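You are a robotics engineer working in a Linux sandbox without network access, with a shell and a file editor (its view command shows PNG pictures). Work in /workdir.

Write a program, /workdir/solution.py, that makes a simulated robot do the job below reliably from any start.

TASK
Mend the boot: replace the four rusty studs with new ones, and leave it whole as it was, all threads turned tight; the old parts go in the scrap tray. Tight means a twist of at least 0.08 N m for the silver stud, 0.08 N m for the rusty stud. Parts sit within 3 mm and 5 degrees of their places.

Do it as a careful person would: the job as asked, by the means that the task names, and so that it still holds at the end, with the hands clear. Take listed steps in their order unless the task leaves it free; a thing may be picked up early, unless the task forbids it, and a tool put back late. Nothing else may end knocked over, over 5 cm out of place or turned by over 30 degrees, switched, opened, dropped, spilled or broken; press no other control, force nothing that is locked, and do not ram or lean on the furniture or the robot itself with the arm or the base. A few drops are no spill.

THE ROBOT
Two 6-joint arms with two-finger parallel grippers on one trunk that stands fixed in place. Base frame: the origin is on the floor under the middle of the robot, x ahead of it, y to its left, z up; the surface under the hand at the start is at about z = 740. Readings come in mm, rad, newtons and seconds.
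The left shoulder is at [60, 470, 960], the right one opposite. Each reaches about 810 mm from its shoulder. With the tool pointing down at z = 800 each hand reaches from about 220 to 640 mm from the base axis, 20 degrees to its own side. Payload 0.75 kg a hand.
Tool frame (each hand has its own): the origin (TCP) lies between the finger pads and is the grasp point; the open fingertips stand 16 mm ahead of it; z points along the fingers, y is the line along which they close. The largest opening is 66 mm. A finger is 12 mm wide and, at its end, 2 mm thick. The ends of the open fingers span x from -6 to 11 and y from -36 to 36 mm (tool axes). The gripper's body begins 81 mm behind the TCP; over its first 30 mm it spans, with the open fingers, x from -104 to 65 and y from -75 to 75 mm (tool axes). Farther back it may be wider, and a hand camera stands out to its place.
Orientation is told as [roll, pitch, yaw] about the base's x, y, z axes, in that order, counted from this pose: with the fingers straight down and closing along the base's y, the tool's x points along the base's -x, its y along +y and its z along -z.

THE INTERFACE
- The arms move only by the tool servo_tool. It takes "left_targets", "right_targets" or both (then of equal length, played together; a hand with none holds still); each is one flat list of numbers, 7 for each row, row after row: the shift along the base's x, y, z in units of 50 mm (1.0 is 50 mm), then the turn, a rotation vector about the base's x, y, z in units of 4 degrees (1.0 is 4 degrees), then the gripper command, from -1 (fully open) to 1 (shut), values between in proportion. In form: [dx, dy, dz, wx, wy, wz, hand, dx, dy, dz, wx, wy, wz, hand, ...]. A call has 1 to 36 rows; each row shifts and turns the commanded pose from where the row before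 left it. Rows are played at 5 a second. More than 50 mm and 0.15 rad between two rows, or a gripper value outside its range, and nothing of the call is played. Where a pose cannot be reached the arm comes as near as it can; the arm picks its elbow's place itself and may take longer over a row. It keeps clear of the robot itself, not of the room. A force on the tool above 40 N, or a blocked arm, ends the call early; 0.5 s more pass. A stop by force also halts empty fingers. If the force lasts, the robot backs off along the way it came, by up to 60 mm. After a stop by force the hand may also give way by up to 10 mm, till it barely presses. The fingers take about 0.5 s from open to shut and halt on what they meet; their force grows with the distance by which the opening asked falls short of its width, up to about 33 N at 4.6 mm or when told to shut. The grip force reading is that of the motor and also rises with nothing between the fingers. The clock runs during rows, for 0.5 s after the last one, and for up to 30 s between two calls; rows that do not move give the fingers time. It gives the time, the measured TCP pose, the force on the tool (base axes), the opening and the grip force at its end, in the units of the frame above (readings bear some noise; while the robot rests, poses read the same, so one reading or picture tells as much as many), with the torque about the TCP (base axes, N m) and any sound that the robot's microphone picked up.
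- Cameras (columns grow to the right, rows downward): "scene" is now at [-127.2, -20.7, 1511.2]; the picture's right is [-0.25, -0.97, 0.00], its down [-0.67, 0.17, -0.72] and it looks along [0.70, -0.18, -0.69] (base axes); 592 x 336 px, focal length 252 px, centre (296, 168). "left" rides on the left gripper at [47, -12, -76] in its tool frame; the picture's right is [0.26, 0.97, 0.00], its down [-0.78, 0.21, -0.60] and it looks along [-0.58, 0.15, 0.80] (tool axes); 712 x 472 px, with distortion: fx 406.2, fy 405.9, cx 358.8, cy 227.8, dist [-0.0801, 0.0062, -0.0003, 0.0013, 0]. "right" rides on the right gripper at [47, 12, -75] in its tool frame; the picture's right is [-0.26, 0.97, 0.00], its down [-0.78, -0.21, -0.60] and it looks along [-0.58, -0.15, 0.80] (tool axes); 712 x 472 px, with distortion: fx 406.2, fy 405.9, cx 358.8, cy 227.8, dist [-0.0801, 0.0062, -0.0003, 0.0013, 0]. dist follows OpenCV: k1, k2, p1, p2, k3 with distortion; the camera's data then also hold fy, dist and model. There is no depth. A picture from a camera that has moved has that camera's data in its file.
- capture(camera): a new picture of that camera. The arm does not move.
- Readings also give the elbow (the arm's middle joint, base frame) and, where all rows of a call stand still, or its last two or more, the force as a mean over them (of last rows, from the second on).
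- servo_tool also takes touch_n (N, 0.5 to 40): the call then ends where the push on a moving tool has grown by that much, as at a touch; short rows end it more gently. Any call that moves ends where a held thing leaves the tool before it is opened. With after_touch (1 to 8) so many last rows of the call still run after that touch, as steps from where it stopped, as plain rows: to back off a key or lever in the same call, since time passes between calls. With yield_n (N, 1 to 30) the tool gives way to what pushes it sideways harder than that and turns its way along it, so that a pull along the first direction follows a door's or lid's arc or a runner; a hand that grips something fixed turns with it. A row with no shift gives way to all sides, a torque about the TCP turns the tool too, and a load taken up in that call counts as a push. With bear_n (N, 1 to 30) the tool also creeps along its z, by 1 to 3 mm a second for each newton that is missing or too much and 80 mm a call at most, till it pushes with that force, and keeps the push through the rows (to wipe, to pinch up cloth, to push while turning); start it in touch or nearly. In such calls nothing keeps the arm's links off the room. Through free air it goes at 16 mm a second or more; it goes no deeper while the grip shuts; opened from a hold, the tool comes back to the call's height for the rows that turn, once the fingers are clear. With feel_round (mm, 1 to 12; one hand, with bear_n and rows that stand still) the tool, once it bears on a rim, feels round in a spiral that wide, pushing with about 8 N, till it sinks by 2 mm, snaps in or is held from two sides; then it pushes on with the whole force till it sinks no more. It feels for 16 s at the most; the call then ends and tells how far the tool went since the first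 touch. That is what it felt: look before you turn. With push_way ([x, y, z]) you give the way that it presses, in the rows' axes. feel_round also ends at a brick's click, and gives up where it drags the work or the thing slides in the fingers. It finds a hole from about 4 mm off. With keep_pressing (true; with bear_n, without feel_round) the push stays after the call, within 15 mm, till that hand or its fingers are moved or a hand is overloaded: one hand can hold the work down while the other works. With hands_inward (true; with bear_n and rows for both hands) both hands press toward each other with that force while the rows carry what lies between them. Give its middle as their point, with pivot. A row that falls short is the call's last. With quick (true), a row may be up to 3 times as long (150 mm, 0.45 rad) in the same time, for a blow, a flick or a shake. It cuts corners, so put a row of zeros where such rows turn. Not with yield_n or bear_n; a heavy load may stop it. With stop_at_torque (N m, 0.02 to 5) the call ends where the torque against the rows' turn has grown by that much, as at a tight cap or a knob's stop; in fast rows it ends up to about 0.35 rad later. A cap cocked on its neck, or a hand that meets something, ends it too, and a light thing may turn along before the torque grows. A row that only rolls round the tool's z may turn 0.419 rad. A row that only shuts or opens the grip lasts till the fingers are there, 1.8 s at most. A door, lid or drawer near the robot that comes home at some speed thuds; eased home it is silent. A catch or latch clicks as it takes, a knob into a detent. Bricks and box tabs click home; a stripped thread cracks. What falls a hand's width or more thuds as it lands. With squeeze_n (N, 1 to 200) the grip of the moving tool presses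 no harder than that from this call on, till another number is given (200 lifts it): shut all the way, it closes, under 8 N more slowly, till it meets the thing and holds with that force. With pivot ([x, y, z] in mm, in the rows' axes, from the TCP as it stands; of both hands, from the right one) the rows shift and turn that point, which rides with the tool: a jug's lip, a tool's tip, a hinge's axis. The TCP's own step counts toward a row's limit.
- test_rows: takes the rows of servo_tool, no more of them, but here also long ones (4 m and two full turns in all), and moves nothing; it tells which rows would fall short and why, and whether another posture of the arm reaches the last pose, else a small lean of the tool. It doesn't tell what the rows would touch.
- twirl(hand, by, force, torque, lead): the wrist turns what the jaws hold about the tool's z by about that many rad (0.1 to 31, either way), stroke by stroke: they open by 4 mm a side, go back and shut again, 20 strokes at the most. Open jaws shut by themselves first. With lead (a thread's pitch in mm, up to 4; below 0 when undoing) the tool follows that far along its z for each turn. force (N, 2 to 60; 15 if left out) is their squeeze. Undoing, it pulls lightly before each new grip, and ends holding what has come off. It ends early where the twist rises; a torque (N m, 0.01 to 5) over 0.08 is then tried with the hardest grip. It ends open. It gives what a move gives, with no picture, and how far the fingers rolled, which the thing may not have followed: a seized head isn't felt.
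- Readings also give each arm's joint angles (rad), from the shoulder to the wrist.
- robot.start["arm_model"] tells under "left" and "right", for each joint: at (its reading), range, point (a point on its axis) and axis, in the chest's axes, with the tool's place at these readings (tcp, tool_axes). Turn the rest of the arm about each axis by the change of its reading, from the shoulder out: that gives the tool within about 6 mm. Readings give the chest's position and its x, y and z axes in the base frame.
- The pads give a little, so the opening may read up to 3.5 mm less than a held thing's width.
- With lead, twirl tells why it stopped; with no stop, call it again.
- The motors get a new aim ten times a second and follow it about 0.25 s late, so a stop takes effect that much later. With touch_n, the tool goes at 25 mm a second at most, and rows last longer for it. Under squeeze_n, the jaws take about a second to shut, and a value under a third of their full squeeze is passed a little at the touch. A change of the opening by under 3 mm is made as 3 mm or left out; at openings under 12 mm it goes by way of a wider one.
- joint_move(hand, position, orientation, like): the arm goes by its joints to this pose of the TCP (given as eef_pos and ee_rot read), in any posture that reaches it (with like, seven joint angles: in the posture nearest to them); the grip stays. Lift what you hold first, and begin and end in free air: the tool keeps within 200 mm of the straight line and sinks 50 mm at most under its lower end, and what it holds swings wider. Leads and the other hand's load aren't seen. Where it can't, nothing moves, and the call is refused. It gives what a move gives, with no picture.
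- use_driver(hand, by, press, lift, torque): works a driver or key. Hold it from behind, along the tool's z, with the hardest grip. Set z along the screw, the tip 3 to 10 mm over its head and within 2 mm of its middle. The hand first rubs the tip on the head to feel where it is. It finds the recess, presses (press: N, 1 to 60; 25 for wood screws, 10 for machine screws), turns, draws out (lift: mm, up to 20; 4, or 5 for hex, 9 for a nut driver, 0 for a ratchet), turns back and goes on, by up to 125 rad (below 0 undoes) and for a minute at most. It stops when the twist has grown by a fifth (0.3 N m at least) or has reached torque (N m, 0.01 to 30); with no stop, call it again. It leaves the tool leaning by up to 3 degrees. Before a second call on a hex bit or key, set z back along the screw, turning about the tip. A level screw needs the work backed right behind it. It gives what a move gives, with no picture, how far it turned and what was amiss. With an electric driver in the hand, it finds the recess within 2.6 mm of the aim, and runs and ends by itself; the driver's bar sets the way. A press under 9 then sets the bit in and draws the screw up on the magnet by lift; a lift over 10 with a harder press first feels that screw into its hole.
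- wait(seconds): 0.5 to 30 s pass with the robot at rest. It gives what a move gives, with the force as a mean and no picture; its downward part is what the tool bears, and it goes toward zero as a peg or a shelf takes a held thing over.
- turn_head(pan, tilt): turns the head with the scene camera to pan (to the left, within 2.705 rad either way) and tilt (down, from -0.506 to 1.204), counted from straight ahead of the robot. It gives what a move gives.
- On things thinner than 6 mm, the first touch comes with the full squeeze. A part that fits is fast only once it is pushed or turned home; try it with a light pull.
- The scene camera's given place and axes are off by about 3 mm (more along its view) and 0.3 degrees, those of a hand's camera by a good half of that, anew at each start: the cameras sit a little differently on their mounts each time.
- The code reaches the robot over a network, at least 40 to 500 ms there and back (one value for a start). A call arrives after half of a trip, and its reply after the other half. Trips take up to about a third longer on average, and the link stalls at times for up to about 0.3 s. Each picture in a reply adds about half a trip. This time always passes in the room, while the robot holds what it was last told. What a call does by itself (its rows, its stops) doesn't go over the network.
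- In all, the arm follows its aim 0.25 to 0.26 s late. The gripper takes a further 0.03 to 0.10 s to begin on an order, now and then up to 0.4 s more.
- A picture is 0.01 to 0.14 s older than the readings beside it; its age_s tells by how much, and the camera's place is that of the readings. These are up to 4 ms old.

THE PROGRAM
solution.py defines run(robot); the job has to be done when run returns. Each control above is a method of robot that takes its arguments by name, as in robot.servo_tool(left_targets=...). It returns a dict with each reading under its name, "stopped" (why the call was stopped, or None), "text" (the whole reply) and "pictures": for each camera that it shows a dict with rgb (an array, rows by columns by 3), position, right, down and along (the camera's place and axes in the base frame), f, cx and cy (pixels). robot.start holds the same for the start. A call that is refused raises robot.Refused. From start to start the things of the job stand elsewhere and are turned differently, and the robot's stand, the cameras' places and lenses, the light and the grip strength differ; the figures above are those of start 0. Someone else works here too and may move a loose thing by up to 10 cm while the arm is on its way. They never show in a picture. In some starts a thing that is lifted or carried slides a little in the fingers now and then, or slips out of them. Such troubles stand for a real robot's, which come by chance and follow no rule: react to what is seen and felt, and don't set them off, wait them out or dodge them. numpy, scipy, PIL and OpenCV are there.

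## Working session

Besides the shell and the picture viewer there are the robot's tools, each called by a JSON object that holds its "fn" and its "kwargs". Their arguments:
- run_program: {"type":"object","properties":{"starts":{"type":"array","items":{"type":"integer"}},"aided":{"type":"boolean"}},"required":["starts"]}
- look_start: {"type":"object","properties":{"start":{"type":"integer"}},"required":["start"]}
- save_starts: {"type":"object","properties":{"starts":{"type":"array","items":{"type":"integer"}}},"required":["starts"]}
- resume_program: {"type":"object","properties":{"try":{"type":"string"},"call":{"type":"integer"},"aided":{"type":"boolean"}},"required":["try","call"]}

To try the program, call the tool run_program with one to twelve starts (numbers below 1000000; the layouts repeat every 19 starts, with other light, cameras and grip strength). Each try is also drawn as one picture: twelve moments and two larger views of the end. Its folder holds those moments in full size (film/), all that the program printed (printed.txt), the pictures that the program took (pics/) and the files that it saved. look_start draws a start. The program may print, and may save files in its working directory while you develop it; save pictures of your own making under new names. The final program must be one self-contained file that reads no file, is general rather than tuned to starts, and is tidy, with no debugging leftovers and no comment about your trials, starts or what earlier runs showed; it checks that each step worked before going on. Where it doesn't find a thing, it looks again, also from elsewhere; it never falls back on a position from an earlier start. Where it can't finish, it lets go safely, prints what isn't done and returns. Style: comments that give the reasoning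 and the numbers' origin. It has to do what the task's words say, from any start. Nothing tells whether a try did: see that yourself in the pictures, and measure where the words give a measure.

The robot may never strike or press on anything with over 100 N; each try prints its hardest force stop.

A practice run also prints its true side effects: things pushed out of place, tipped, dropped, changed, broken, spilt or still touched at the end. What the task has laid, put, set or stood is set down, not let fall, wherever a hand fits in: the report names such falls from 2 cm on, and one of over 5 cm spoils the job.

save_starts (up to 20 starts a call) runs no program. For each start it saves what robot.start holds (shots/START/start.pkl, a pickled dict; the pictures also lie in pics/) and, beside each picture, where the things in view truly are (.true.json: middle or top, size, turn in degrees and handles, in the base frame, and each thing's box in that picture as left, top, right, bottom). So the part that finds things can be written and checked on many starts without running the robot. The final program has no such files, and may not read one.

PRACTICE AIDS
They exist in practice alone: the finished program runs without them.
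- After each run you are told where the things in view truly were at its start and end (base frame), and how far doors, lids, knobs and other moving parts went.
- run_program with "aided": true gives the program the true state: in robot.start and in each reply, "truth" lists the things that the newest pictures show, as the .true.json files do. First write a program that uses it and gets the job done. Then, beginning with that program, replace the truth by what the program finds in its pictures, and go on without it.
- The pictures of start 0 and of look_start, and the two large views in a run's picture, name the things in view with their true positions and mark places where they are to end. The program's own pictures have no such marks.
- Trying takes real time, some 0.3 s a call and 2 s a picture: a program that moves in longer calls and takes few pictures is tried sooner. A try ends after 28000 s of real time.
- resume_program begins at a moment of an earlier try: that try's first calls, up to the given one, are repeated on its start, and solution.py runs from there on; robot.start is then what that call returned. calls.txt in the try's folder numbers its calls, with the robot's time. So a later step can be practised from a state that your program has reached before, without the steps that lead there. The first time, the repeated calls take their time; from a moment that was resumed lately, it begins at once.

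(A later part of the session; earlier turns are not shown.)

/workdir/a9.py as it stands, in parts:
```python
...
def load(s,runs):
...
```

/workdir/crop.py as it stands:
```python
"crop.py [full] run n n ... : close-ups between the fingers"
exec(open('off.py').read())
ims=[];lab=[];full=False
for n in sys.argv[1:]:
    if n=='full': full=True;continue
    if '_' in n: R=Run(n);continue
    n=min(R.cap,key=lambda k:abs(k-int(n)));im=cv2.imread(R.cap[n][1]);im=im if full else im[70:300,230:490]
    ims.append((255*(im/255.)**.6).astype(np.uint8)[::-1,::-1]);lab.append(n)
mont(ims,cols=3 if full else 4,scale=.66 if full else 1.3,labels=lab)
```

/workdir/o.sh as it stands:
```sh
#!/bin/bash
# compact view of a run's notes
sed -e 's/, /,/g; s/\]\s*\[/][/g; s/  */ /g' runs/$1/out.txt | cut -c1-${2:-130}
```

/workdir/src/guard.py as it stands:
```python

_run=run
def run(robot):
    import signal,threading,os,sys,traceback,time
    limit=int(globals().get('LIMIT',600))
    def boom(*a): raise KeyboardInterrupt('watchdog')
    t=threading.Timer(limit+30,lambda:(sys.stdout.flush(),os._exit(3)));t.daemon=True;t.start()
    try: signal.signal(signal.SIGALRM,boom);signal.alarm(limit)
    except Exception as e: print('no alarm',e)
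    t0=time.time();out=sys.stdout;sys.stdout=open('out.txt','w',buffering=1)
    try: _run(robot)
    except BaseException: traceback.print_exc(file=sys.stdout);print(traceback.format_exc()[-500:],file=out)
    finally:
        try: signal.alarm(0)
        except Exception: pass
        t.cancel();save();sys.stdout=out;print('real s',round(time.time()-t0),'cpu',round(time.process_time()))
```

{"fn": "run_program", "kwargs": {"starts": [0,3,4,5,6,7,8,12,13,15,16,17], "aided": true}}

```text
start 0: the program ran to its end; ended at 1660 s after 815 calls; force stops 0; side effects: wj stud3 is still touched; picture: runs/017_start0/film.png
truly, at the start (base frame, mm): football boot middle [573.0, -343.0, 803.0], turned -172.0 degrees; silver stud middle [702.0, 125.0, 750.0], turned 106.0 degrees; silver stud middle [522.0, 102.0, 758.0], turned -76.0 degrees; silver stud middle [551.0, -318.0, 871.0], turned -172.0 degrees; silver stud middle [696.0, 189.0, 750.0], turned 131.0 degrees; silver stud middle [511.0, -381.0, 871.0], turned -172.0 degrees; rusty stud middle [658.0, -308.0, 871.0], turned -172.0 degrees; rusty stud middle [664.0, -353.0, 871.0], turned -172.0 degrees; rusty stud middle [559.0, -373.0, 871.0], turned -172.0 degrees; rusty stud middle [503.0, -323.0, 871.0], turned -172.0 degrees; scrap top [595.0, -50.0, 744.0], turned -31.0 degrees; scrap tray middle [595.0, -50.0, 755.0], turned -31.0 degrees; green stud block middle [585.0, 160.0, 749.0], turned -90.0 degrees
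truly, at the end (base frame, mm): football boot middle [568.0, -344.0, 803.0], turned -174.0 degrees; silver stud middle [547.0, -318.0, 871.0], turned -174.0 degrees; silver stud middle [553.0, -374.0, 872.0], turned -149.0 degrees; silver stud middle [505.0, -380.0, 871.0], turned -174.0 degrees; rusty stud middle [499.0, -322.0, 871.0], turned -174.0 degrees; scrap top [596.0, -48.0, 744.0], turned -31.0 degrees; scrap tray middle [596.0, -48.0, 755.0], turned -31.0 degrees
^^^^^^
           ~~~~~~~~~~~~^^
    nap()
    ~~~^^
       ~~~~~~~~~~~~~^^^^^^^^^^^^^^^^^^^^
  File "solution.py", line 1687, in boom
    def boom(*a): raise KeyboardInterrupt('watchdog')
                  ^^^^^^^^^^^^^^^^^^^^^^^^^^^^^^^^^^^
KeyboardInterrupt: watchdog

real s 2000 cpu 59

start 3: the program ran to its end; ended at 1539 s after 843 calls; force stops 0; side effects: wj stud0 is still touched; picture: runs/017_start3/film.png
truly, at the start (base frame, mm): football boot middle [484.0, -104.0, 803.0], turned -146.0 degrees; silver stud middle [601.0, 198.0, 749.0], turned -169.0 degrees; silver stud middle [454.0, -91.0, 871.0], turned -146.0 degrees; silver stud middle [509.0, 220.0, 749.0], turned 125.0 degrees; silver stud middle [445.0, -165.0, 871.0], turned -146.0 degrees; rusty stud middle [546.0, -36.0, 871.0], turned -146.0 degrees; rusty stud middle [571.0, -74.0, 871.0], turned -146.0 degrees; rusty stud middle [485.0, -138.0, 871.0], turned -146.0 degrees; rusty stud middle [413.0, -117.0, 871.0], turned -146.0 degrees; scrap top [605.0, 117.0, 744.0], turned -97.0 degrees; scrap tray middle [605.0, 117.0, 755.0], turned -97.0 degrees; green stud block middle [616.0, 315.0, 749.0], turned -83.0 degrees
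truly, at the end (base frame, mm): football boot middle [483.0, -115.0, 803.0], turned -149.0 degrees; silver stud middle [304.0, 2.0, 778.0], turned -80.0 degrees; scrap top [605.0, 117.0, 744.0], turned -97.0 degrees; scrap tray middle [605.0, 117.0, 755.0], turned -97.0 degrees; green stud block middle [616.0, 315.0, 749.0], turned -83.0 degrees
      ~~~~~~~~^^^^^^^^^^
  File "solution.py", line 113, in attitude
    return about_z(azimuth) @ about_y(-tilt) @ DOWNWARD @ about_z(roll)
           ~~~~~~~^^^^^^^^^
  File "solution.py", line 88, in about_z
    return np.array([[c, -s, 0], [s, c, 0], [0, 0, 1]])
           ~~~~~~~~^^^^^^^^^^^^^^^^^^^^^^^^^^^^^^^^^^^^
  File "solution.py", line 1687, in boom
    def boom(*a): raise KeyboardInterrupt('watchdog')
                  ^^^^^^^^^^^^^^^^^^^^^^^^^^^^^^^^^^^
KeyboardInterrupt: watchdog

real s 2000 cpu 92

start 4: the program ran to its end; ended at 1652 s after 957 calls; force stops 1, the hardest at 40 N; side effects: wj worn4 is still touched; picture: runs/017_start4/film.png
truly, at the start (base frame, mm): football boot middle [525.0, -294.0, 803.0], turned -177.0 degrees; silver stud middle [610.0, 272.0, 750.0], turned -163.0 degrees; silver stud middle [505.0, 185.0, 750.0], turned 162.0 degrees; silver stud middle [506.0, -268.0, 871.0], turned -177.0 degrees; silver stud middle [520.0, 135.0, 758.0], turned -19.0 degrees; silver stud middle [688.0, 137.0, 749.0], turned -83.0 degrees; silver stud middle [461.0, -327.0, 871.0], turned -177.0 degrees; rusty stud middle [613.0, -266.0, 871.0], turned -177.0 degrees; rusty stud middle [616.0, -312.0, 871.0], turned -177.0 degrees; rusty stud middle [509.0, -323.0, 871.0], turned -177.0 degrees; rusty stud middle [457.0, -269.0, 871.0], turned -177.0 degrees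; scrap top [619.0, -75.0, 744.0], turned 6.0 degrees
truly, at the end (base frame, mm): football boot middle [522.0, -308.0, 803.0], turned 176.0 degrees; silver stud middle [502.0, -334.0, 871.0], turned 82.0 degrees; rusty stud middle [613.0, -83.0, 753.0], turned 62.0 degrees; rusty stud middle [595.0, -62.0, 753.0], turned 3.0 degrees; rusty stud middle [602.0, -114.0, 753.0], turned -115.0 degrees; rusty stud middle [655.0, -94.0, 753.0], turned -91.0 degrees; scrap top [617.0, -78.0, 744.0], turned 8.0 degrees; scrap tray middle [617.0, -78.0, 755.0], turned 8.0 degrees; green stud block middle [584.0, 160.0, 749.0], turned -90.0 degrees
^^^^^^
           ~~~~~~~~~~~~^^
    nap()
    ~~~^^
       ~~~~~~~~~~~~~^^^^^^^^^^^^^^^^^^^^
  File "solution.py", line 1687, in boom
    def boom(*a): raise KeyboardInterrupt('watchdog')
                  ^^^^^^^^^^^^^^^^^^^^^^^^^^^^^^^^^^^
KeyboardInterrupt: watchdog

real s 2000 cpu 83

start 5: the program ran to its end; ended at 1936 s after 1088 calls; force stops 0; side effects: none; picture: runs/017_start5/film.png
truly, at the start (base frame, mm): football boot middle [466.0, -225.0, 803.0], turned -133.0 degrees; silver stud middle [488.0, 160.0, 749.0], turned 108.0 degrees; silver stud middle [621.0, 268.0, 757.0], turned 77.0 degrees; silver stud middle [433.0, -219.0, 871.0], turned -133.0 degrees; silver stud middle [567.0, 136.0, 749.0], turned 175.0 degrees; silver stud middle [664.0, 160.0, 749.0], turned -41.0 degrees; silver stud middle [441.0, -294.0, 871.0], turned -133.0 degrees; rusty stud middle [474.0, -258.0, 871.0], turned -133.0 degrees; rusty stud middle [399.0, -254.0, 871.0], turned -133.0 degrees; scrap top [538.0, 40.0, 744.0], turned -174.0 degrees; scrap tray middle [538.0, 40.0, 755.0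], turned -174.0 degrees
truly, at the end (base frame, mm): football boot middle [449.0, -217.0, 803.0], turned -126.0 degrees; silver stud middle [461.0, -248.0, 871.0], turned 35.0 degrees; silver stud middle [484.0, -131.0, 871.0], turned -105.0 degrees; rusty stud middle [505.0, 28.0, 753.0], turned -65.0 degrees; rusty stud middle [531.0, 37.0, 753.0], turned -63.0 degrees; rusty stud middle [516.0, 79.0, 753.0], turned 150.0 degrees; rusty stud middle [562.0, 23.0, 753.0], turned -179.0 degrees; scrap top [539.0, 41.0, 744.0], turned -174.0 degrees; scrap tray middle [539.0, 41.0, 755.0], turned -174.0 degrees; green stud block middle [583.0, 216.0, 749.0], turned -92.0 degrees
^^^^^^
           ~~~~~~~~~~~~^^
    nap()
    ~~~^^
       ~~~~~~~~~~~~~^^^^^^^^^^^^^^^^^^^^
  File "solution.py", line 1687, in boom
    def boom(*a): raise KeyboardInterrupt('watchdog')
                  ^^^^^^^^^^^^^^^^^^^^^^^^^^^^^^^^^^^
KeyboardInterrupt: watchdog

real s 2000 cpu 168

start 6: the program ran to its end; ended at 1781 s after 1031 calls; force stops 1, the hardest at 40 N; side effects: wj stud0 is still touched; picture: runs/017_start6/film.png
truly, at the start (base frame, mm): football boot middle [494.0, -272.0, 803.0], turned -143.0 degrees; silver stud middle [521.0, 72.0, 749.0], turned -3.0 degrees; silver stud middle [413.0, 175.0, 749.0], turned -119.0 degrees; silver stud middle [463.0, -260.0, 871.0], turned -143.0 degrees; silver stud middle [558.0, 127.0, 762.0], turned -95.0 degrees; silver stud middle [458.0, -335.0, 871.0], turned -143.0 degrees; rusty stud middle [552.0, -201.0, 871.0], turned -143.0 degrees; rusty stud middle [579.0, -237.0, 871.0], turned -143.0 degrees; rusty stud middle [496.0, -305.0, 871.0], turned -143.0 degrees; rusty stud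 middle [423.0, -289.0, 871.0], turned -143.0 degrees; scrap top [517.0, -6.0, 744.0], turned -90.0 degrees; scrap tray middle [517.0, -6.0, 755.0], turned -90.0 degrees; green stud block middle [528.0, 157.0, 749.0], turned -95.0 degrees
truly, at the end (base frame, mm): football boot middle [485.0, -260.0, 803.0], turned -139.0 degrees; silver stud middle [416.0, -281.0, 872.0], turned 162.0 degrees; silver stud middle [453.0, -250.0, 871.0], turned -139.0 degrees; silver stud middle [454.0, -325.0, 871.0], turned -139.0 degrees; scrap top [517.0, -12.0, 744.0], turned -87.0 degrees; scrap tray middle [517.0, -12.0, 755.0], turned -87.0 degrees; green stud block middle [528.0, 157.0, 749.0], turned -95.0 degrees
^^^^^^
           ~~~~~~~~~~~~^^
    nap()
    ~~~^^
       ~~~~~~~~~~~~~^^^^^^^^^^^^^^^^^^^^
  File "solution.py", line 1687, in boom
    def boom(*a): raise KeyboardInterrupt('watchdog')
                  ^^^^^^^^^^^^^^^^^^^^^^^^^^^^^^^^^^^
KeyboardInterrupt: watchdog

real s 2000 cpu 102

start 7: the program ran to its end; ended at 1727 s after 925 calls; force stops 0; side effects: wj stud0 does not stay where it was left; picture: runs/017_start7/film.png
truly, at the start (base frame, mm): football boot middle [527.0, -189.0, 803.0], turned 142.0 degrees; silver stud middle [650.0, 302.0, 758.0], turned 115.0 degrees; silver stud middle [530.0, -156.0, 871.0], turned 142.0 degrees; silver stud middle [473.0, 199.0, 750.0], turned -83.0 degrees; silver stud middle [685.0, 225.0, 750.0], turned -21.0 degrees; silver stud middle [457.0, -171.0, 871.0], turned 142.0 degrees; rusty stud middle [612.0, -225.0, 871.0], turned 142.0 degrees; rusty stud middle [584.0, -261.0, 871.0], turned 142.0 degrees; rusty stud middle [496.0, -200.0, 871.0], turned 142.0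 degrees; rusty stud middle [492.0, -125.0, 871.0], turned 142.0 degrees; scrap top [531.0, 87.0, 744.0], turned 76.0 degrees; scrap tray middle [531.0, 87.0, 755.0], turned 76.0 degrees
truly, at the end (base frame, mm): football boot middle [515.0, -208.0, 803.0], turned 139.0 degrees; silver stud middle [446.0, -186.0, 871.0], turned 139.0 degrees; rusty stud middle [517.0, 71.0, 754.0], turned 153.0 degrees; rusty stud middle [543.0, 84.0, 753.0], turned 81.0 degrees; rusty stud middle [496.0, 83.0, 753.0], turned 58.0 degrees; rusty stud middle [568.0, 64.0, 753.0], turned 76.0 degrees; scrap top [534.0, 87.0, 744.0], turned 76.0 degrees; green stud block middle [584.0, 260.0, 749.0], turned -90.0 degrees; scrap tray middle [534.0, 87.0, 755.0], turned 76.0 degrees
^^^^^^
           ~~~~~~~~~~~~^^
    nap()
    ~~~^^
       ~~~~~~~~~~~~~^^^^^^^^^^^^^^^^^^^^
  File "solution.py", line 1687, in boom
    def boom(*a): raise KeyboardInterrupt('watchdog')
                  ^^^^^^^^^^^^^^^^^^^^^^^^^^^^^^^^^^^
KeyboardInterrupt: watchdog

real s 2000 cpu 133

start 8: the program ran to its end; ended at 1568 s after 900 calls; force stops 0; side effects: none; picture: runs/017_start8/film.png
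truly, at the start (base frame, mm): football boot middle [474.0, -282.0, 803.0], turned 180.0 degrees; silver stud middle [659.0, 64.0, 749.0], turned 116.0 degrees; silver stud middle [662.0, 165.0, 749.0], turned -95.0 degrees; silver stud middle [457.0, -254.0, 871.0], turned 180.0 degrees; silver stud middle [571.0, 29.0, 750.0], turned 133.0 degrees; silver stud middle [409.0, 112.0, 749.0], turned -139.0 degrees; silver stud middle [408.0, -310.0, 871.0], turned 180.0 degrees; rusty stud middle [564.0, -259.0, 871.0], turned 180.0 degrees; rusty stud middle [563.0, -305.0, 871.0], turned 180.0 degrees; rusty stud middle [456.0, -310.0, 871.0], turned 180.0 degrees; rusty stud middle [408.0, -252.0, 871.0], turned 180.0 degrees; scrap top [571.0, -71.0, 744.0], turned 114.0 degrees; green stud block middle [535.0, 110.0, 749.0], turned -90.0 degrees; scrap tray middle [571.0, -71.0, 755.0], turned 114.0 degrees
truly, at the end (base frame, mm): football boot middle [474.0, -283.0, 803.0], turned -180.0 degrees; silver stud middle [563.0, -305.0, 871.0], turned 148.0 degrees; silver stud middle [407.0, -254.0, 871.0], turned -83.0 degrees; silver stud middle [456.0, -255.0, 871.0], turned -180.0 degrees; silver stud middle [563.0, -259.0, 871.0], turned 119.0 degrees; silver stud middle [408.0, -312.0, 871.0], turned -180.0 degrees; scrap top [573.0, -68.0, 744.0], turned 114.0 degrees
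real s 1696 cpu 79

start 12: the program ran to its end; ended at 1686 s after 952 calls; force stops 0; side effects: none; picture: runs/017_start12/film.png
truly, at the start (base frame, mm): football boot middle [486.0, -314.0, 803.0], turned -171.0 degrees; silver stud middle [464.0, -289.0, 871.0], turned -171.0 degrees; silver stud middle [425.0, -352.0, 871.0], turned -171.0 degrees; rusty stud middle [571.0, -278.0, 871.0], turned -171.0 degrees; rusty stud middle [577.0, -323.0, 871.0], turned -171.0 degrees; rusty stud middle [472.0, -344.0, 871.0], turned -171.0 degrees; rusty stud middle [416.0, -295.0, 871.0], turned -171.0 degrees; scrap top [531.0, -92.0, 744.0], turned 42.0 degrees
truly, at the end (base frame, mm): football boot middle [481.0, -323.0, 803.0], turned -175.0 degrees; silver stud middle [572.0, -338.0, 871.0], turned -164.0 degrees; silver stud middle [461.0, -296.0, 871.0], turned -175.0 degrees; silver stud middle [417.0, -357.0, 871.0], turned -175.0 degrees; scrap top [532.0, -91.0, 744.0], turned 42.0 degrees
real s 1861 cpu 140

start 13: the program ran to its end; ended at 856 s after 517 calls; force stops 0; side effects: none; picture: runs/017_start13/film.png
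truly, at the start (base frame, mm): football boot middle [454.0, -190.0, 803.0], turned -164.0 degrees; silver stud middle [465.0, 233.0, 758.0], turned 7.0 degrees; silver stud middle [429.0, -168.0, 871.0], turned -164.0 degrees; silver stud middle [648.0, 249.0, 749.0], turned -84.0 degrees; silver stud middle [566.0, 193.0, 762.0], turned -85.0 degrees; silver stud middle [398.0, -236.0, 871.0], turned -164.0 degrees; rusty stud middle [533.0, -143.0, 871.0], turned -164.0 degrees; rusty stud middle [546.0, -187.0, 871.0], turned -164.0 degrees; rusty stud middle [444.0, -222.0, 871.0], turned -164.0 degrees; rusty stud middle [382.0, -181.0, 871.0], turned -164.0 degrees; scrap top [603.0, 36.0, 744.0], turned -109.0 degrees; green stud block middle [532.0, 217.0, 749.0], turned -85.0 degrees
truly, at the end (base frame, mm): football boot middle [457.0, -190.0, 803.0], turned -164.0 degrees; scrap top [600.0, 38.0, 744.0], turned -110.0 degrees; green stud block middle [532.0, 217.0, 749.0], turned -85.0 degrees
real s 928 cpu 53

start 15: the program ran to its end; ended at 2899 s after 1312 calls; force stops 0; side effects: none; picture: runs/017_start15/film.png
truly, at the start (base frame, mm): football boot middle [588.0, -245.0, 803.0], turned 168.0 degrees; silver stud middle [442.0, 226.0, 749.0], turned -79.0 degrees; silver stud middle [632.0, 264.0, 750.0], turned -98.0 degrees; silver stud middle [507.0, 103.0, 750.0], turned 106.0 degrees; silver stud middle [544.0, 275.0, 758.0], turned 91.0 degrees; scrap top [470.0, 15.0, 744.0], turned -62.0 degrees; scrap tray middle [470.0, 15.0, 755.0], turned -62.0 degrees; green stud block middle [539.0, 211.0, 749.0], turned -81.0 degrees
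truly, at the end (base frame, mm): football boot middle [576.0, -189.0, 803.0], turned 142.0 degrees; silver stud middle [632.0, 264.0, 750.0], turned -98.0 degrees; silver stud middle [580.0, -156.0, 871.0], turned 142.0 degrees; silver stud middle [507.0, 103.0, 750.0], turned 106.0 degrees; rusty stud middle [661.0, -226.0, 871.0], turned 142.0 degrees; rusty stud middle [632.0, -262.0, 871.0], turned 142.0 degrees; scrap top [470.0, 15.0, 744.0], turned -62.0 degrees; green stud block middle [539.0, 211.0, 749.0], turned -81.0 degrees
  return _methods._mean(a, axis=axis, dtype=dtype,
  ret = ret.dtype.type(ret / rcount)
^^^^^^
           ~~~~~~~~~~~~^^
    nap()
    ~~~^^
       ~~~~~~~~~~~~~^^^^^^^^^^^^^^^^^^^^
  File "solution.py", line 1687, in boom
    def boom(*a): raise KeyboardInterrupt('watchdog')
                  ^^^^^^^^^^^^^^^^^^^^^^^^^^^^^^^^^^^
KeyboardInterrupt: watchdog

real s 2000 cpu 317

start 16: the program ran to its end; ended at 1507 s after 801 calls; force stops 0; side effects: wj stud1 is still touched; picture: runs/017_start16/film.png
truly, at the start (base frame, mm): football boot middle [600.0, -252.0, 803.0], turned -152.0 degrees; silver stud middle [455.0, 105.0, 750.0], turned 120.0 degrees; silver stud middle [571.0, -235.0, 871.0], turned -152.0 degrees; silver stud middle [515.0, 103.0, 750.0], turned -112.0 degrees; scrap top [571.0, 16.0, 744.0], turned -94.0 degrees; scrap tray middle [571.0, 16.0, 755.0], turned -94.0 degrees; green stud block middle [527.0, 212.0, 749.0], turned -91.0 degrees
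truly, at the end (base frame, mm): football boot middle [604.0, -263.0, 803.0], turned -159.0 degrees; silver stud middle [455.0, 105.0, 750.0], turned 120.0 degrees; silver stud middle [679.0, -210.0, 872.0], turned 43.0 degrees; silver stud middle [333.0, -100.0, 749.0], turned 115.0 degrees; silver stud middle [695.0, -252.0, 871.0], turned -173.0 degrees; rusty stud middle [541.0, 1.0, 754.0], turned 165.0 degrees; rusty stud middle [561.0, 9.0, 754.0], turned -167.0 degrees; scrap top [571.0, 16.0, 744.0], turned -94.0 degrees; scrap tray middle [571.0, 16.0, 755.0], turned -94.0 degrees; green stud block middle [527.0, 212.0, 749.0], turned -91.0 degrees
^^^^^^
           ~~~~~~~~~~~~^^
    nap()
    ~~~^^
       ~~~~~~~~~~~~~^^^^^^^^^^^^^^^^^^^^
  File "solution.py", line 1687, in boom
    def boom(*a): raise KeyboardInterrupt('watchdog')
                  ^^^^^^^^^^^^^^^^^^^^^^^^^^^^^^^^^^^
KeyboardInterrupt: watchdog

real s 2000 cpu 60

start 17: the program ran to its end; ended at 1490 s after 789 calls; force stops 0; side effects: none; picture: runs/017_start17/film.png
truly, at the start (base frame, mm): football boot middle [580.0, -276.0, 803.0], turned -161.0 degrees; silver stud middle [586.0, 214.0, 758.0], turned 180.0 degrees; silver stud middle [542.0, 224.0, 750.0], turned -142.0 degrees; silver stud middle [554.0, -255.0, 871.0], turned -161.0 degrees; silver stud middle [583.0, 87.0, 758.0], turned -83.0 degrees; silver stud middle [485.0, 174.0, 758.0], turned 40.0 degrees; silver stud middle [526.0, -324.0, 871.0], turned -161.0 degrees; rusty stud middle [657.0, -225.0, 871.0], turned -161.0 degrees; rusty stud middle [672.0, -269.0, 871.0], turned -161.0 degrees; rusty stud middle [572.0, -308.0, 871.0], turned -161.0 degrees; rusty stud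 middle [508.0, -269.0, 871.0], turned -161.0 degrees; scrap top [595.0, -38.0, 744.0], turned -26.0 degrees; green stud block middle [541.0, 149.0, 749.0], turned -89.0 degrees; scrap tray middle [595.0, -38.0, 755.0], turned -26.0 degrees
truly, at the end (base frame, mm): football boot middle [568.0, -275.0, 803.0], turned -160.0 degrees; silver stud middle [586.0, 214.0, 758.0], turned 180.0 degrees; silver stud middle [643.0, -222.0, 871.0], turned 25.0 degrees; silver stud middle [541.0, -255.0, 871.0], turned -159.0 degrees; silver stud middle [659.0, -265.0, 871.0], turned 72.0 degrees; silver stud middle [330.0, 2.0, 749.0], turned -129.0 degrees; silver stud middle [516.0, -325.0, 871.0], turned -159.0 degrees; rusty stud middle [495.0, -271.0, 871.0], turned -160.0 degrees; scrap top [597.0, -38.0, 744.0], turned -26.0 degrees; green stud block middle [541.0, 149.0, 749.0], turned -89.0 degrees; scrap tray middle [597.0, -38.0, 755.0], turned -26.0 degrees
^^^^^^
           ~~~~~~~~~~~~^^
    nap()
    ~~~^^
       ~~~~~~~~~~~~~^^^^^^^^^^^^^^^^^^^^
  File "solution.py", line 1687, in boom
    def boom(*a): raise KeyboardInterrupt('watchdog')
                  ^^^^^^^^^^^^^^^^^^^^^^^^^^^^^^^^^^^
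KeyboardInterrupt: watchdog

real s 2000 cpu 76
```

```bash
cd /workdir && sed -i 's/traceback.format_exc()\[-500:\]/traceback.format_exc()[-40:]/' src/guard.py; for s in 0 3 4 5 6 7 8 12 13 15 16 17; do echo "== $s"; ./o.sh 017_start$s 150 | grep -E "MISHAP|Not fin|New studs|SOUND|STOP" | grep -v "torque grew" | head -12; done
```

```text
== 0
== 3
== 4
[299 516s] STOP servo_tool stopped in row 2 (right hand): the force on the tool passed its limit at 40 N (the readings are from after the stop); the c
[299 516s] MISHAP stopped in row 2 (right hand): the force on the tool passed its limit at 40 N (the readings are from after the stop); the commanded 
== 5
[776 1364s] MISHAP the fingers missed a stud
[927 1621s] MISHAP a seat of the boot is not where it was
[933 1633s] MISHAP a seat of the boot is not where it was
[939 1645s] MISHAP a seat of the boot is not where it was
[945 1656s] MISHAP a seat of the boot is not where it was
[951 1668s] MISHAP a seat of the boot is not where it was
[957 1680s] MISHAP a seat of the boot is not where it was
[963 1692s] MISHAP a seat of the boot is not where it was
[969 1703s] MISHAP a seat of the boot is not where it was
[975 1715s] MISHAP a seat of the boot is not where it was
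[981 1726s] MISHAP a seat of the boot is not where it was
[987 1738s] MISHAP a seat of the boot is not where it was
== 6
[242 419s] STOP servo_tool stopped in row 3 (right hand): the force on the tool passed its limit at 40 N (the readings are from after the stop); the c
[242 419s] MISHAP stopped in row 3 (right hand): the force on the tool passed its limit at 40 N (the readings are from after the stop); the commanded 
[918 1587s] MISHAP the fingers missed a stud
== 7
[539 986s] MISHAP a seat of the boot is not where it was
[860 1596s] STOP servo_tool stopped in row 6 (left hand): the held thing left the tool; the commanded pose is now the measured one
[860 1596s] MISHAP a new stud has slipped away
== 8
New studs tight: 4,not tight: 0; empty seats: 0; rusty studs in the tray: 4,on the boot: 0,elsewhere: 0.
== 12
[660 1121s] MISHAP a seat of the boot is not where it was
Not finished: a new stud was not found.
New studs tight: 3,not tight: 0; empty seats: 1; rusty studs in the tray: 4,on the boot: 0,elsewhere: 0.
== 13
Not finished: a rusty stud was not found.
New studs tight: 1,not tight: 0; empty seats: 1; rusty studs in the tray: 1,on the boot: 2,elsewhere: 1.
== 15
[63 107s] MISHAP the fingers do not get hold of a stud's barrel
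[91 151s] MISHAP the fingers do not get hold of a stud's barrel
[99 171s] MISHAP a seat of the boot is not where it was
[107 192s] MISHAP a seat of the boot is not where it was
[115 214s] MISHAP a seat of the boot is not where it was
[123 236s] MISHAP a seat of the boot is not where it was
[133 264s] MISHAP a seat of the boot is not where it was
[141 285s] MISHAP a seat of the boot is not where it was
[151 312s] MISHAP a seat of the boot is not where it was
[159 334s] MISHAP a seat of the boot is not where it was
[170 360s] MISHAP a seat of the boot is not where it was
[178 382s] MISHAP a seat of the boot is not where it was
== 16
== 17
```

```bash
cd /workdir && cat > w.sh <<'E'
#!/bin/bash
# w.sh RUN from to [width] [exclude-regex]
./o.sh $1 ${4:-140} | awk -v a=$2 -v b=$3 '{n=substr($1,2)+0; if(n>=a&&n<=b)print}' | grep -v -E "s\] (${5:-square|agrees})" | sed -E 's/^\[([0-9]+) [0-9]+s\]/\1/'
E
chmod +x w.sh; ./w.sh 017_start4 278 306; echo; ./w.sh 017_start6 228 250
```

```text
287 survey right new [320.0,0.0,740.0] 150 [283,285,287] ([319.0,-4.0,748.0],38,0.81)
287 pick right new [318.84,-4.48,748.49] 38.14 0.81 cost 0.08 axis [-0.47,0.0,-0.88] up [0.18,0.0,-0.98] ('s',[310,1,749],103,39)
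289 aim [-0.29,0.62,0.0] 0.96 True
292 grip 0.93 16.7 [3.31,-0.25,13.52] 1.83
294 in hand [3.31,-0.0,13.52][-0.47,0.0,-0.88] -> [3.73,-0.27,14.6][-0.53,0.01,-0.85] 0.81 16.7 tilt 42.07 ('s',[310,4,775],103,39)
296 sight [-0.44,-1.69,2.59] 0.85 h 0.0 n 6.37 ('r',[615,-314,871],-177,0)
296 in hand [3.73,-0.0,14.6][-0.53,0.0,-0.85] -> [3.13,-0.3,14.61][-0.46,0.02,-0.89] 0.94 16.7 tilt 4.42 ('s',[613,-267,906],-3,3)
299 STOP servo_tool stopped in row 2 (right hand): the force on the tool passed its limit at 40 N (the readings are from after the st
299 MISHAP stopped in row 2 (right hand): the force on the tool passed its limit at 40 N (the readings are from after the stop); the 
305 feel 2.0 [0.0,0.0,0.0] 1.73 16.7
306 feel 4.0 [0.2,0.32,-0.8] 1.73 16.7

228 grip 0.8 16.6 [3.98,0.32,12.2] 2.36
230 in hand [3.98,0.0,12.2][-0.26,0.0,-0.97] -> [3.75,-0.21,12.74][-0.24,0.0,-0.97] 0.74 16.6 tilt 38.23 ('s',[328,-9,773],-67,39)
232 sight [-0.92,-1.71,4.57] 0.89 h 0.0 n 6.24 ('r',[551,-202,871],-144,0)
232 in hand [3.75,-0.0,12.74][-0.24,0.0,-0.97] -> [3.62,-0.33,12.7][-0.24,0.02,-0.97] 0.91 16.6 tilt 1.09 ('s',[576,-239,902],-120,1)
239 feel 2.0 [-0.04,-0.11,-2.11] 0.88 16.6
240 feel 4.0 [0.65,-0.15,-2.14] 7.69 16.6
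241 peck 0 1.94 [2.99,0.19,9.88] 5.88 ('s',[581,-239,877],-120,2)
242 STOP servo_tool stopped in row 3 (right hand): the force on the tool passed its limit at 40 N (the readings are from after the st
242 MISHAP stopped in row 3 (right hand): the force on the tool passed its limit at 40 N (the readings are from after the stop); the 
248 feel 2.0 [-0.2,0.98,-0.2] 2.92 16.6
249 feel 4.0 [-0.65,0.3,-4.17] 0.12 16.6
250 feel 6.0 [-0.75,0.1,-4.87] 2.33 16.6
```

```bash
cd /workdir && cat > fl.py <<'E'
import pickle,numpy as np,sys
np.set_printoptions(precision=1,suppress=True,linewidth=170)
L=pickle.load(open(f'runs/{sys.argv[1]}/log.pkl','rb'));side=sys.argv[4] if len(sys.argv)>4 else 'right'
for e in L:
    if int(sys.argv[2])<=e['n']<=int(sys.argv[3]) and e['call']!='capture':
        r=e['r'];print(e['n'],list(e['kw'].values())[0],r[side+'_eef_pos'],'F',r[side+'_wrist_force'],r[side+'_wrist_torque'],r[side+'_finger_gap'],(e['want']-e['q'])*1000 if 'q' in e else '')
E
python fl.py 017_start4 295 301; python fl.py 017_start6 231 244;  for s in 0 3 4 5 6 7 8 12 13 16 17; do echo "== $s"; ./w.sh 017_start$s 0 2000 | grep -E "peck" | sed 's/(.s.,//'; done
```

```text
295 21 [614.0, -274.7, 925.3] F [2.1, 1.8, -3.8] [-0.05, 0.03, 0.03] 16.7 [ -1.8  -0.1   5.7  -1.1   1.7 -11.9]
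297 7 [613.5, -273.1, 901.3] F [-5.4, -1.1, 0.7] [0.05, -0.02, 0.0] 16.7 [-2.5  2.6 -7.6 -3.3  8.9 -5.6]
298 5 [614.1, -273.4, 898.6] F [-8.1, -0.9, -0.1] [0.04, -0.08, -0.09] 16.7 [-2.7 -4.8  7.4  3.  -4.1 -5.1]
299 2 [614.0, -273.9, 895.1] F [-3.8, 0.9, -6.0] [-0.02, -0.15, -0.09] 16.7 
300 8 [615.5, -273.3, 943.6] F [1.7, 0.8, -4.1] [0.06, -0.12, -0.09] 16.7 [  2.   19.6   3.9  -7.5   1.5 -11. ]
301 right [615.1, -274.3, 941.8] F [7.2, 0.9, 0.9] [0.04, 0.1, 0.03] 16.7 
231 22 [576.7, -236.6, 911.4] F [1.0, 0.1, 2.4] [-0.11, 0.12, 0.04] 16.6 [ -4.6   5.6 -14.6   2.6  11.6  -9.1]
233 6 [576.7, -236.0, 891.8] F [0.4, 0.6, 2.6] [-0.05, 0.17, 0.05] 16.6 [ -2.9  10.5 -18.7  -2.4  12.7  -4.3]
234 6 [577.5, -237.1, 888.5] F [-3.4, -1.2, 0.7] [-0.07, 0.17, 0.03] 16.6 [ -0.7   5.7 -12.4  -1.7   8.2  -2.9]
235 2 [578.0, -237.0, 888.7] F [-8.6, -2.6, 0.0] [0.02, -0.03, -0.01] 16.6 [ 0.2  3.4 -7.4 -1.9  5.2 -1.1]
236 2 [579.5, -238.1, 888.5] F [-8.2, -3.0, -0.9] [0.08, -0.14, -0.03] 16.6 [ 2.6 -0.1 -1.7 -1.2  4.   4. ]
237 2 [578.6, -236.2, 888.4] F [-7.7, -2.8, -0.1] [0.06, 0.01, 0.0] 16.6 [-2.1 -1.3  0.6  1.6  1.5 -5.8]
238 2 [580.6, -237.2, 888.5] F [-7.2, -2.6, 0.2] [0.08, -0.09, -0.03] 16.6 [ 1.1 -5.8 10.8 -0.7 -4.3  3.7]
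239 2 [580.6, -237.3, 886.4] F [-4.7, -2.0, 1.6] [-0.06, 0.01, 0.01] 16.6 
240 2 [581.2, -237.4, 886.3] F [-5.3, -2.8, 8.4] [0.07, -0.01, -0.06] 16.6 
242 5 [577.1, -235.7, 887.2] F [-7.2, -2.5, -2.4] [0.08, -0.09, -0.08] 16.6 
243 8 [582.3, -233.6, 938.5] F [3.0, 1.2, -2.9] [0.1, -0.13, -0.04] 16.6 [ 0.  16.6 20.7 -2.3  0.3 -0.4]
244 right [579.4, -236.2, 932.4] F [11.7, 3.7, 0.7] [-0.02, 0.14, -0.02] 16.6 
== 0
258 peck 0 1.97 [0.81,0.88,8.38] 4.38 [656,-308,876],-128,0)
537 peck 0 1.29 [0.93,1.16,8.33] 4.33 [661,-355,876],-40,0)
778 peck 0 0.98 [0.48,0.1,7.93] 3.93 [555,-373,876],15,0)
== 3
257 peck 0 0.47 [2.02,1.58,10.69] 6.69 [535,-30,877],76,0)
269 peck 1 0.49 [-0.28,0.0,7.99] 5.28 [532,-32,876],78,0)
587 peck 0 1.47 [0.68,1.13,9.48] 5.48 [569,-88,876],103,0)
== 4
346 peck 0 2.9 [1.65,0.82,7.79] 3.79 [614,-268,876],-8,0)
640 peck 0 0.61 [0.63,0.39,7.69] 3.69 [611,-331,876],110,0)
845 peck 0 0.19 [0.19,-0.22,7.7] 3.7 [504,-334,876],82,0)
== 5
207 peck 0 0.78 [0.31,0.21,8.7] 4.7 [541,-179,876],-114,0)
415 peck 0 1.46 [0.4,0.9,8.05] 4.05 [495,-141,876],-108,0)
631 peck 0 0.66 [0.71,0.6,8.73] 4.73 [462,-248,876],35,0)
849 peck 0 0.64 [-0.23,0.14,7.88] 3.88 [387,-253,876],-171,0)
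== 6
241 peck 0 1.94 [2.99,0.19,9.88] 5.88 [581,-239,877],-120,2)
287 peck 0 1.92 [2.82,0.59,10.06] 6.06 [581,-238,877],-119,1)
536 peck 0 1.03 [0.17,0.42,8.29] 4.29 [546,-196,876],-175,0)
762 peck 0 0.66 [0.47,-0.35,8.28] 4.28 [491,-293,876],89,0)
998 peck 0 0.32 [0.03,0.35,8.06] 4.06 [416,-282,876],5,0)
== 7
204 peck 0 1.68 [0.56,-0.17,9.32] 5.32 [608,-236,876],178,0)
466 peck 0 1.45 [-0.12,0.77,9.45] 5.45 [488,-139,876],-167,0)
694 peck 0 1.05 [0.54,0.36,7.76] 3.76 [570,-280,876],-35,0)
== 8
167 peck 0 0.56 [0.4,-0.09,8.4] 4.4 [564,-260,876],118,0)
386 peck 0 0.28 [0.58,0.17,8.21] 4.21 [564,-306,876],146,0)
639 peck 0 0.48 [-0.05,0.23,8.66] 4.66 [458,-309,876],59,0)
822 peck 0 1.26 [0.32,0.12,8.87] 4.87 [409,-252,876],-84,0)
== 12
268 peck 0 0.68 [0.8,1.04,8.52] 4.52 [570,-277,876],148,0)
479 peck 0 1.05 [0.42,-0.39,7.78] 3.78 [577,-321,876],-159,0)
696 peck 0 1.93 [-0.06,-0.22,6.99] 2.99 [466,-352,876],-131,0)
== 13
203 peck 0 0.26 [0.28,-0.17,9.39] 5.39 [534,-143,876],-5,0)
== 16
270 peck 0 3.75 [2.13,-1.09,9.61] 5.61 [692,-252,877],-112,1)
700 peck 0 0.36 [0.03,-0.53,7.91] 3.91 [677,-209,876],-139,0)
== 17
223 peck 0 1.0 [0.36,0.87,8.99] 4.99 [654,-223,876],25,0)
567 peck 0 2.29 [0.66,0.51,8.8] 4.8 [659,-265,876],72,0)
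```

```bash
cd /workdir && ./w.sh 017_start5 905 940 120 'square|agrees|feel'; echo; ./w.sh 017_start7 528 552 120;  echo; ./w.sh 017_start12 652 676 120 'square|agrees|feel'
```

```text
906 take 1.02 16.6 [-0.5,-0.0,0.18]
907 STOP servo_tool stopped in row 4 (right hand): the torque grew by the amount asked; the commanded pose is no
907 turn -0.15 [0.31,0.91,-0.17][-1.9,-0.7,4.9] -0.09 16.6
919 survey left rusty [536.0,43.0,740.0] 190 [915,917,919] ([515.0,81.0,752.0],39,1.08) ([530.0,38.0,752.0],36,1
923 locate [1.28,1.22,0.36,1.15][[-2.0,-1.0],[-2.0,-2.0],[-1.0,-2.0],[-1.0,-2.0]]
925 locate [1.25,1.24,0.36,1.18][[0.0,-0.0],[0.0,0.0],[-0.0,0.0],[0.0,0.0]]
925 approach new [465.06,-122.09,870.52] 533.96 0.89 [-160.43,160.43]
927 sight [-3.53,10.38,-7.1] 0.18 h -0.48 n -0.19 ('s',[484,-131,871],-105,0)
927 MISHAP a seat of the boot is not where it was
931 locate [1.27,1.2,0.34,1.14][[0.0,-0.0],[0.0,0.0],[-0.0,0.0],[0.0,0.0]]
931 approach new [465.06,-122.09,870.52] 533.96 0.89 [-160.43,160.43]
933 sight [-0.34,-4.97,-2.93] 0.22 h -0.48 n -0.19 ('s',[484,-131,871],-105,0)
933 MISHAP a seat of the boot is not where it was
937 locate [1.23,1.19,0.32,1.16][[0.0,-0.0],[0.0,0.0],[-0.0,0.0],[0.0,0.0]]
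937 approach new [465.06,-122.09,870.52] 533.96 0.89 [-160.43,160.43]
939 sight [0.63,-4.16,-2.18] 0.2 h -0.48 n -0.19 ('s',[484,-131,871],-105,0)
939 MISHAP a seat of the boot is not where it was

535 locate [1.28,0.28,0.08,1.27][[-8.0,-5.0],[8.0,19.0],[-27.0,-9.0],[4.0,25.0]]
537 locate [1.24,0.19,1.34,0.55][[-9.0,-1.0],[-20.0,-12.0],[1.0,-1.0],[-19.0,-15.0]]
537 approach rusty [554.11,-309.51,871.0] 519.53 0.89 [-160.43,160.43]
539 sight [-2.07,-3.1,0.06] 0.16 h 0.0 n 0.0 ('r',[572,-278,871],141,0)
539 MISHAP a seat of the boot is not where it was
545 locate [1.29,1.35,0.44,0.25][[3.0,-1.0],[17.0,14.0],[-12.0,-2.0],[15.0,19.0]]
547 locate [1.25,1.21,0.53,0.21][[3.0,-1.0],[17.0,14.0],[-12.0,-2.0],[15.0,19.0]]
547 approach rusty [571.61,-295.35,871.0] 540.6 0.89 [-160.43,160.43]
549 sight [-0.5,-1.07,-1.3] 1.14 h 0.0 n 0.0 ('r',[572,-278,871],141,0)
552 sight [-0.24,0.04,-0.37] 1.14 h 0.0 n 0.0 ('r',[572,-278,871],141,0)

652 aim [0.94,0.69,0.0] 1.07 True
656 grip 0.92 16.8 [3.88,-0.66,12.33] 3.47
658 in hand [3.88,-0.0,12.33][0.03,0.0,-1.0] -> [3.94,-0.21,12.8][0.06,0.01,-1.0] 0.96 16.8 tilt 39.13 ('s',[317
660 sight [0.15,0.61,-2.1] 0.31 h 0.0 n 6.24 ('s',[464,-353,904],-140,1)
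660 MISHAP a seat of the boot is not where it was
664 put right cost 0.16 [319.65,-1.87,752.13] 37.39 178.92 [-0.3,-1.8,3.22] up [-0.56,0.0,-0.83]
670 locate [1.36,1.15,0.22,1.24][[0.0,-1.0],[-0.0,-1.0],[-0.0,-2.0],[0.0,-2.0]]
676 survey right new [320.0,0.0,740.0] 150 [672,674,676] ([319.0,-1.0,752.0],38,0.85)
676 pick right new [319.32,-0.76,751.98] 37.69 0.85 cost -0.48 axis [-0.0,-0.0,-1.0] up [-0.61,0.0,-0.79] ('s',[
```

```bash
cd /workdir && ./w.sh 017_start12 0 2000 200 | grep -E "survey (left|right) new" | sed 's/\.0//g' | head -16;  ./w.sh 017_start13 0 2000 200 | grep -E "survey (left|right) rusty|put|square 65" | sed 's/\.0//g' | head -24 | tail -16; ./w.sh 017_start15 0 64 150; python crop.py full 017_start12 660 670 017_start15 1 4 6 8 10 12 14
```

```text
113 survey left new [596,126,740] 280 [109,111,113] ([685,110,750],179,0.88) ([652,177,757],41,0.7) ([579,51,749],36,0.68) ([564,237,749],90,0.65)
119 survey left new [685,110,740] 150 [115,117,119] ([684,111,751],178,0.83)
147 survey right new [320,0,740] 150 [143,145,147] ([306,-5,753],120,0.9)
170 survey right new [320,0,740] 150 [166,168,170] ([320,0,753],89,0.96)
192 survey right new [320,0,740] 150 [188,190,192]
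200 survey left new [652,177,740] 150 [196,198,200] ([652,178,757],42,0.82)
225 survey right new [320,0,740] 150 [221,223,225] ([306,-11,752],38,0.83)
248 survey right new [320,0,740] 150 [244,246,248] ([319,-1,752],38,0.88)
409 survey left new [579,51,740] 150 [405,407,409] ([579,51,749],38,0.71)
433 survey right new [320,0,740] 150 [429,431,433] ([307,-11,752],38,0.83)
460 survey right new [320,0,740] 150 [456,458,460] ([319,-1,752],38,0.82)
622 survey left new [564,237,740] 150 [618,620,622] ([564,237,749],88,0.72)
650 survey right new [320,0,740] 150 [646,648,650] ([311,-16,752],38,0.91)
676 survey right new [320,0,740] 150 [672,674,676] ([319,-1,752],38,0.85)
822 survey left new [594,126,740] 280 [818,820,822]
828 survey left new [680,96,740] 280 [824,826,828]
415 survey left rusty [490,96,740] 280 [411,413,415] ([541,-10,752],121,0.7) ([563,20,751],34,0.68)
421 survey left rusty [680,288,740] 280 [417,419,421]
427 survey left rusty [680,96,740] 280 [423,425,427] ([564,20,750],37,0.67)
433 survey left rusty [300,288,740] 280 [429,431,433]
439 survey left rusty [300,96,740] 280 [435,437,439]
445 survey left rusty [490,480,740] 280 [441,443,445]
452 survey right rusty [490,-96,740] 280 [448,450,452]
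459 survey left rusty [680,480,740] 280 [455,457,459]
466 survey right rusty [680,-96,740] 280 [462,464,466]
473 survey left rusty [300,480,740] 280 [469,471,473]
480 survey right rusty [300,-96,740] 280 [476,478,480]
486 survey right rusty [490,-288,740] 280 [482,484,486]
492 survey right rusty [680,-288,740] 280 [488,490,492]
498 survey right rusty [300,-288,740] 280 [494,496,498]
504 survey right rusty [490,-480,740] 280 [500,502,504]
510 survey right rusty [680,-480,740] 280 [506,508,510]
20 calibrate right 6.08 [0.0,-0.88,2.23,8.86,-11.46,-1.66] 36.86 [[503.55,-665.73],[499.46,-714.32],[496.4,-759.38],[540.19,-710.13]][4,2,3,4,3,
20 boot nan [0.0,-0.0,0.0,0.0,-0.0,0.0] -0.0 [[503.55,-665.73],[499.46,-714.32],[496.4,-759.38],[540.19,-710.13]][]
37 calibrate left 0.15 [0.0,-0.05,-0.3,4.64,0.52,4.71] -0.46 [[507.17,219.85],[514.1,166.37],[560.64,226.76],[567.43,173.38]][4,4,4,4,4,3,3,4]
44 locate [0.61,0.86,0.68,0.81][[-79.0,24.0],[-80.0,24.0],[-80.0,24.0],[-79.0,24.0]]
44 approach rusty [460.71,-686.44,871.0] 455.43 0.89 [-160.43,160.43]
46 sight [-4.09,10.79,-4.23] 0.59 h 0.0 n 0.0 ('r',[671,-285,871],168,0)
49 sight [4.29,0.34,-1.59] 0.84 h 0.0 n 0.0 ('r',[671,-285,871],168,0)
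52 take 1.29 0.0 [-1.84,1.03,-0.34]
54 sight [2.86,-0.02,-0.69] 0.88 h -1.76 n 0.0 ('r',[671,-285,871],168,0)
56 take 1.29 0.0 [-0.34,0.87,-1.22]
58 sight [0.73,-0.29,-0.5] 0.87 h -3.2 n 0.0 ('r',[671,-285,871],168,0)
59 take 1.17 0.0 [0.67,0.74,0.14]
61 sight [-0.22,0.04,0.83] 0.87 h -4.57 n 0.0 ('r',[671,-285,871],168,0)
62 take 1.23 0.0 [0.27,0.46,1.05]
Looking again: the fingers do not get hold of a stud's barrel.
63 MISHAP the fingers do not get hold of a stud's barrel
Looking again: the fingers do not get hold of a stud's barrel.
Looking again: a seat of the boot is not where it was.
Looking again: a seat of the boot is not where it was.
Looking again: a seat of the boot is not where it was.
Looking again: a seat of the boot is not where it was.
Looking again: a seat of the boot is not where it was.
Looking again: a seat of the boot is not where it was.
Looking again: a seat of the boot is not where it was.
Looking again: a seat of the boot is not where it was.
Looking again: a seat of the boot is not where it was.
Looking again: a seat of the boot is not where it was.
Looking again: a seat of the boot is not where it was.
Looking again: a seat of the boot is not where it was.
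Looking again: a seat of the boot is not where it was.
Looking again: a seat of the boot is not where it was.
Looking again: a seat of the boot is not where it was.
Looking again: a seat of the boot is not where it was.
Looking again: a seat of the boot is not where it was.
Looking again: a seat of the boot is not where it was.
Looking again: a seat of the boot is not where it was.
Looking again: a seat of the boot is not where it was.
Looking again: a seat of the boot is not where it was.
Looking again: a seat of the boot is not where it was.
Looking again: a seat of the boot is not where it was.
Looking again: a seat of the boot is not where it was.
Looking again: a seat of the boot is not where it was.
Looking again: a seat of the boot is not where it was.
Looking again: a seat of the boot is not where it was.
Looking again: a seat of the boot is not where it was.
Looking again: a seat of the boot is not where it was.
Looking again: a seat of the boot is not where it was.
Looking again: a seat of the boot is not where it was.
Looking again: a seat of the boot is not where it was.
Looking again: a seat of the boot is not where it was.
Looking again: a seat of the boot is not where it was.
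Looking again: a seat of the boot is not where it was.
Looking again: a seat of the boot is not where it was.
Looking again: a seat of the boot is not where it was.
Looking again: a seat of the boot is not where it was.
Looking again: a seat of the boot is not where it was.
Looking again: a seat of the boot is not where it was.
Looking again: the fingers do not get hold of a stud's barrel.
Looking again: a seat of the boot is not where it was.
Looking again: the fingers do not get hold of a stud's barrel.
Looking again: a seat of the boot is not where it was.
Looking again: the fingers do not get hold of a stud's barrel.
Looking again: a seat of the boot is not where it was.
Looking again: the fingers do not get hold of a stud's barrel.
Looking again: the fingers do not get hold of a stud's barrel.
Looking again: the fingers do not get hold of a stud's barrel.
Looking again: the fingers do not get hold of a stud's barrel.
Looking again: the fingers do not get hold of a stud's barrel.
Looking again: a seat of the boot is not where it was.
Looking again: the fingers do not get hold of a stud's barrel.
Looking again: the fingers do not get hold of a stud's barrel.
Looking again: a seat of the boot is not where it was.
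Looking again: a seat of the boot is not where it was.
Looking again: a seat of the boot is not where it was.
Looking again: a seat of the boot is not where it was.
Looking again: a seat of the boot is not where it was.
Looking again: a seat of the boot is not where it was.
Looking again: a seat of the boot is not where it was.
Looking again: a seat of the boot is not where it was.
Looking again: a seat of the boot is not where it was.
Looking again: a seat of the boot is not where it was.
Looking again: a seat of the boot is not where it was.
Looking again: a seat of the boot is not where it was.
Looking again: a seat of the boot is not where it was.
Looking again: a seat of the boot is not where it was.
Looking again: the fingers do not get hold of a stud's barrel.
Looking again: a seat of the boot is not where it was.
Looking again: a seat of the boot is not where it was.
Looking again: the fingers do not get hold of a stud's barrel.
Looking again: a seat of the boot is not where it was.
Looking again: a seat of the boot is not where it was.
Looking again: a seat of the boot is not where it was.
Looking again: a seat of the boot is not where it was.
Looking again: a seat of the boot is not where it was.
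Looking again: a seat of the boot is not where it was.
Looking again: a seat of the boot is not where it was.
Looking again: a seat of the boot is not where it was.
Looking again: a seat of the boot is not where it was.
Looking again: a seat of the boot is not where it was.
Looking again: a seat of the boot is not where it was.
Looking again: a seat of the boot is not where it was.
Looking again: a seat of the boot is not where it was.
Looking again: a seat of the boot is not where it was.
Looking again: a seat of the boot is not where it was.
Looking again: a seat of the boot is not where it was.
Looking again: a seat of the boot is not where it was.
Looking again: the fingers do not get hold of a stud's barrel.
Looking again: a seat of the boot is not where it was.
Looking again: a seat of the boot is not where it was.
Looking again: a seat of the boot is not where it was.
Looking again: a seat of the boot is not where it was.
Looking again: the fingers do not get hold of a stud's barrel.
Looking again: a seat of the boot is not where it was.
Looking again: the fingers do not get hold of a stud's barrel.
Traceback (most recent call last):
 File "solution.py",line 1692,in run
 try: _run(robot)
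 ~~~~^^^^^^^
 File "solution.py",line 1674,in run
 def run(robot): _run0(Spy(robot))
 ~~~~~^^^^^^^^^^^^
 File "solution.py",line 1639,in run
 job.work()
 ~~~~~~~~^^
 File "solution.py",line 1610,in work
 if not self.step():
 ~~~~~~~~~^^
 File "solution.py",line 1569,in step
 self.boot.locate()
 ~~~~~~~~~~~~~~~~^^
 File "solution.py",line 890,in locate
 view = look_at(self.arm,target,self.boxes() + TRUNK,280,-0.3,(0,0.6,-0.6)[attempt % 3])
 File "solution.py",line 612,in look_at
 travel(arm,pose,boxes)
 ~~~~~~^^^^^^^^^^^^^^^^^^
 File "solution.py",line 590,in travel
 return arm.follow(path or [arm.joints],rest=rest,quick=True)
 ~~~~~~~~~~^^^^^^^^^^^^^^^^^^^^^^^^^^^^^^^^^^^^^^^^^^^^^
 File "solution.py",line 488,in follow
 stopped = self.send(commands + commands[-1:] * rest,**options)
 File "solution.py",line 461,in send
 self.reply = self.robot.servo_tool(**targets,**options)
 ~~~~~~~~~~~~~~~~~~~~~^^^^^^^^^^^^^^^^^^^^^^
 File "solution.py",line 1656,in f
 STATE['n'] += 1; r = getattr(s.r,k)(**kw); STATE['t'] = r.get('time_s',STATE['t'])
 ~~~~~~~~~~~~~~~^^^^^^
 File "solution.py",line 1687,in boom
 def boom(*a): raise KeyboardInterrupt('watchdog')
 ^^^^^^^^^^^^^^^^^^^^^^^^^^^^^^^^^^^
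KeyboardInterrupt: watchdog
```

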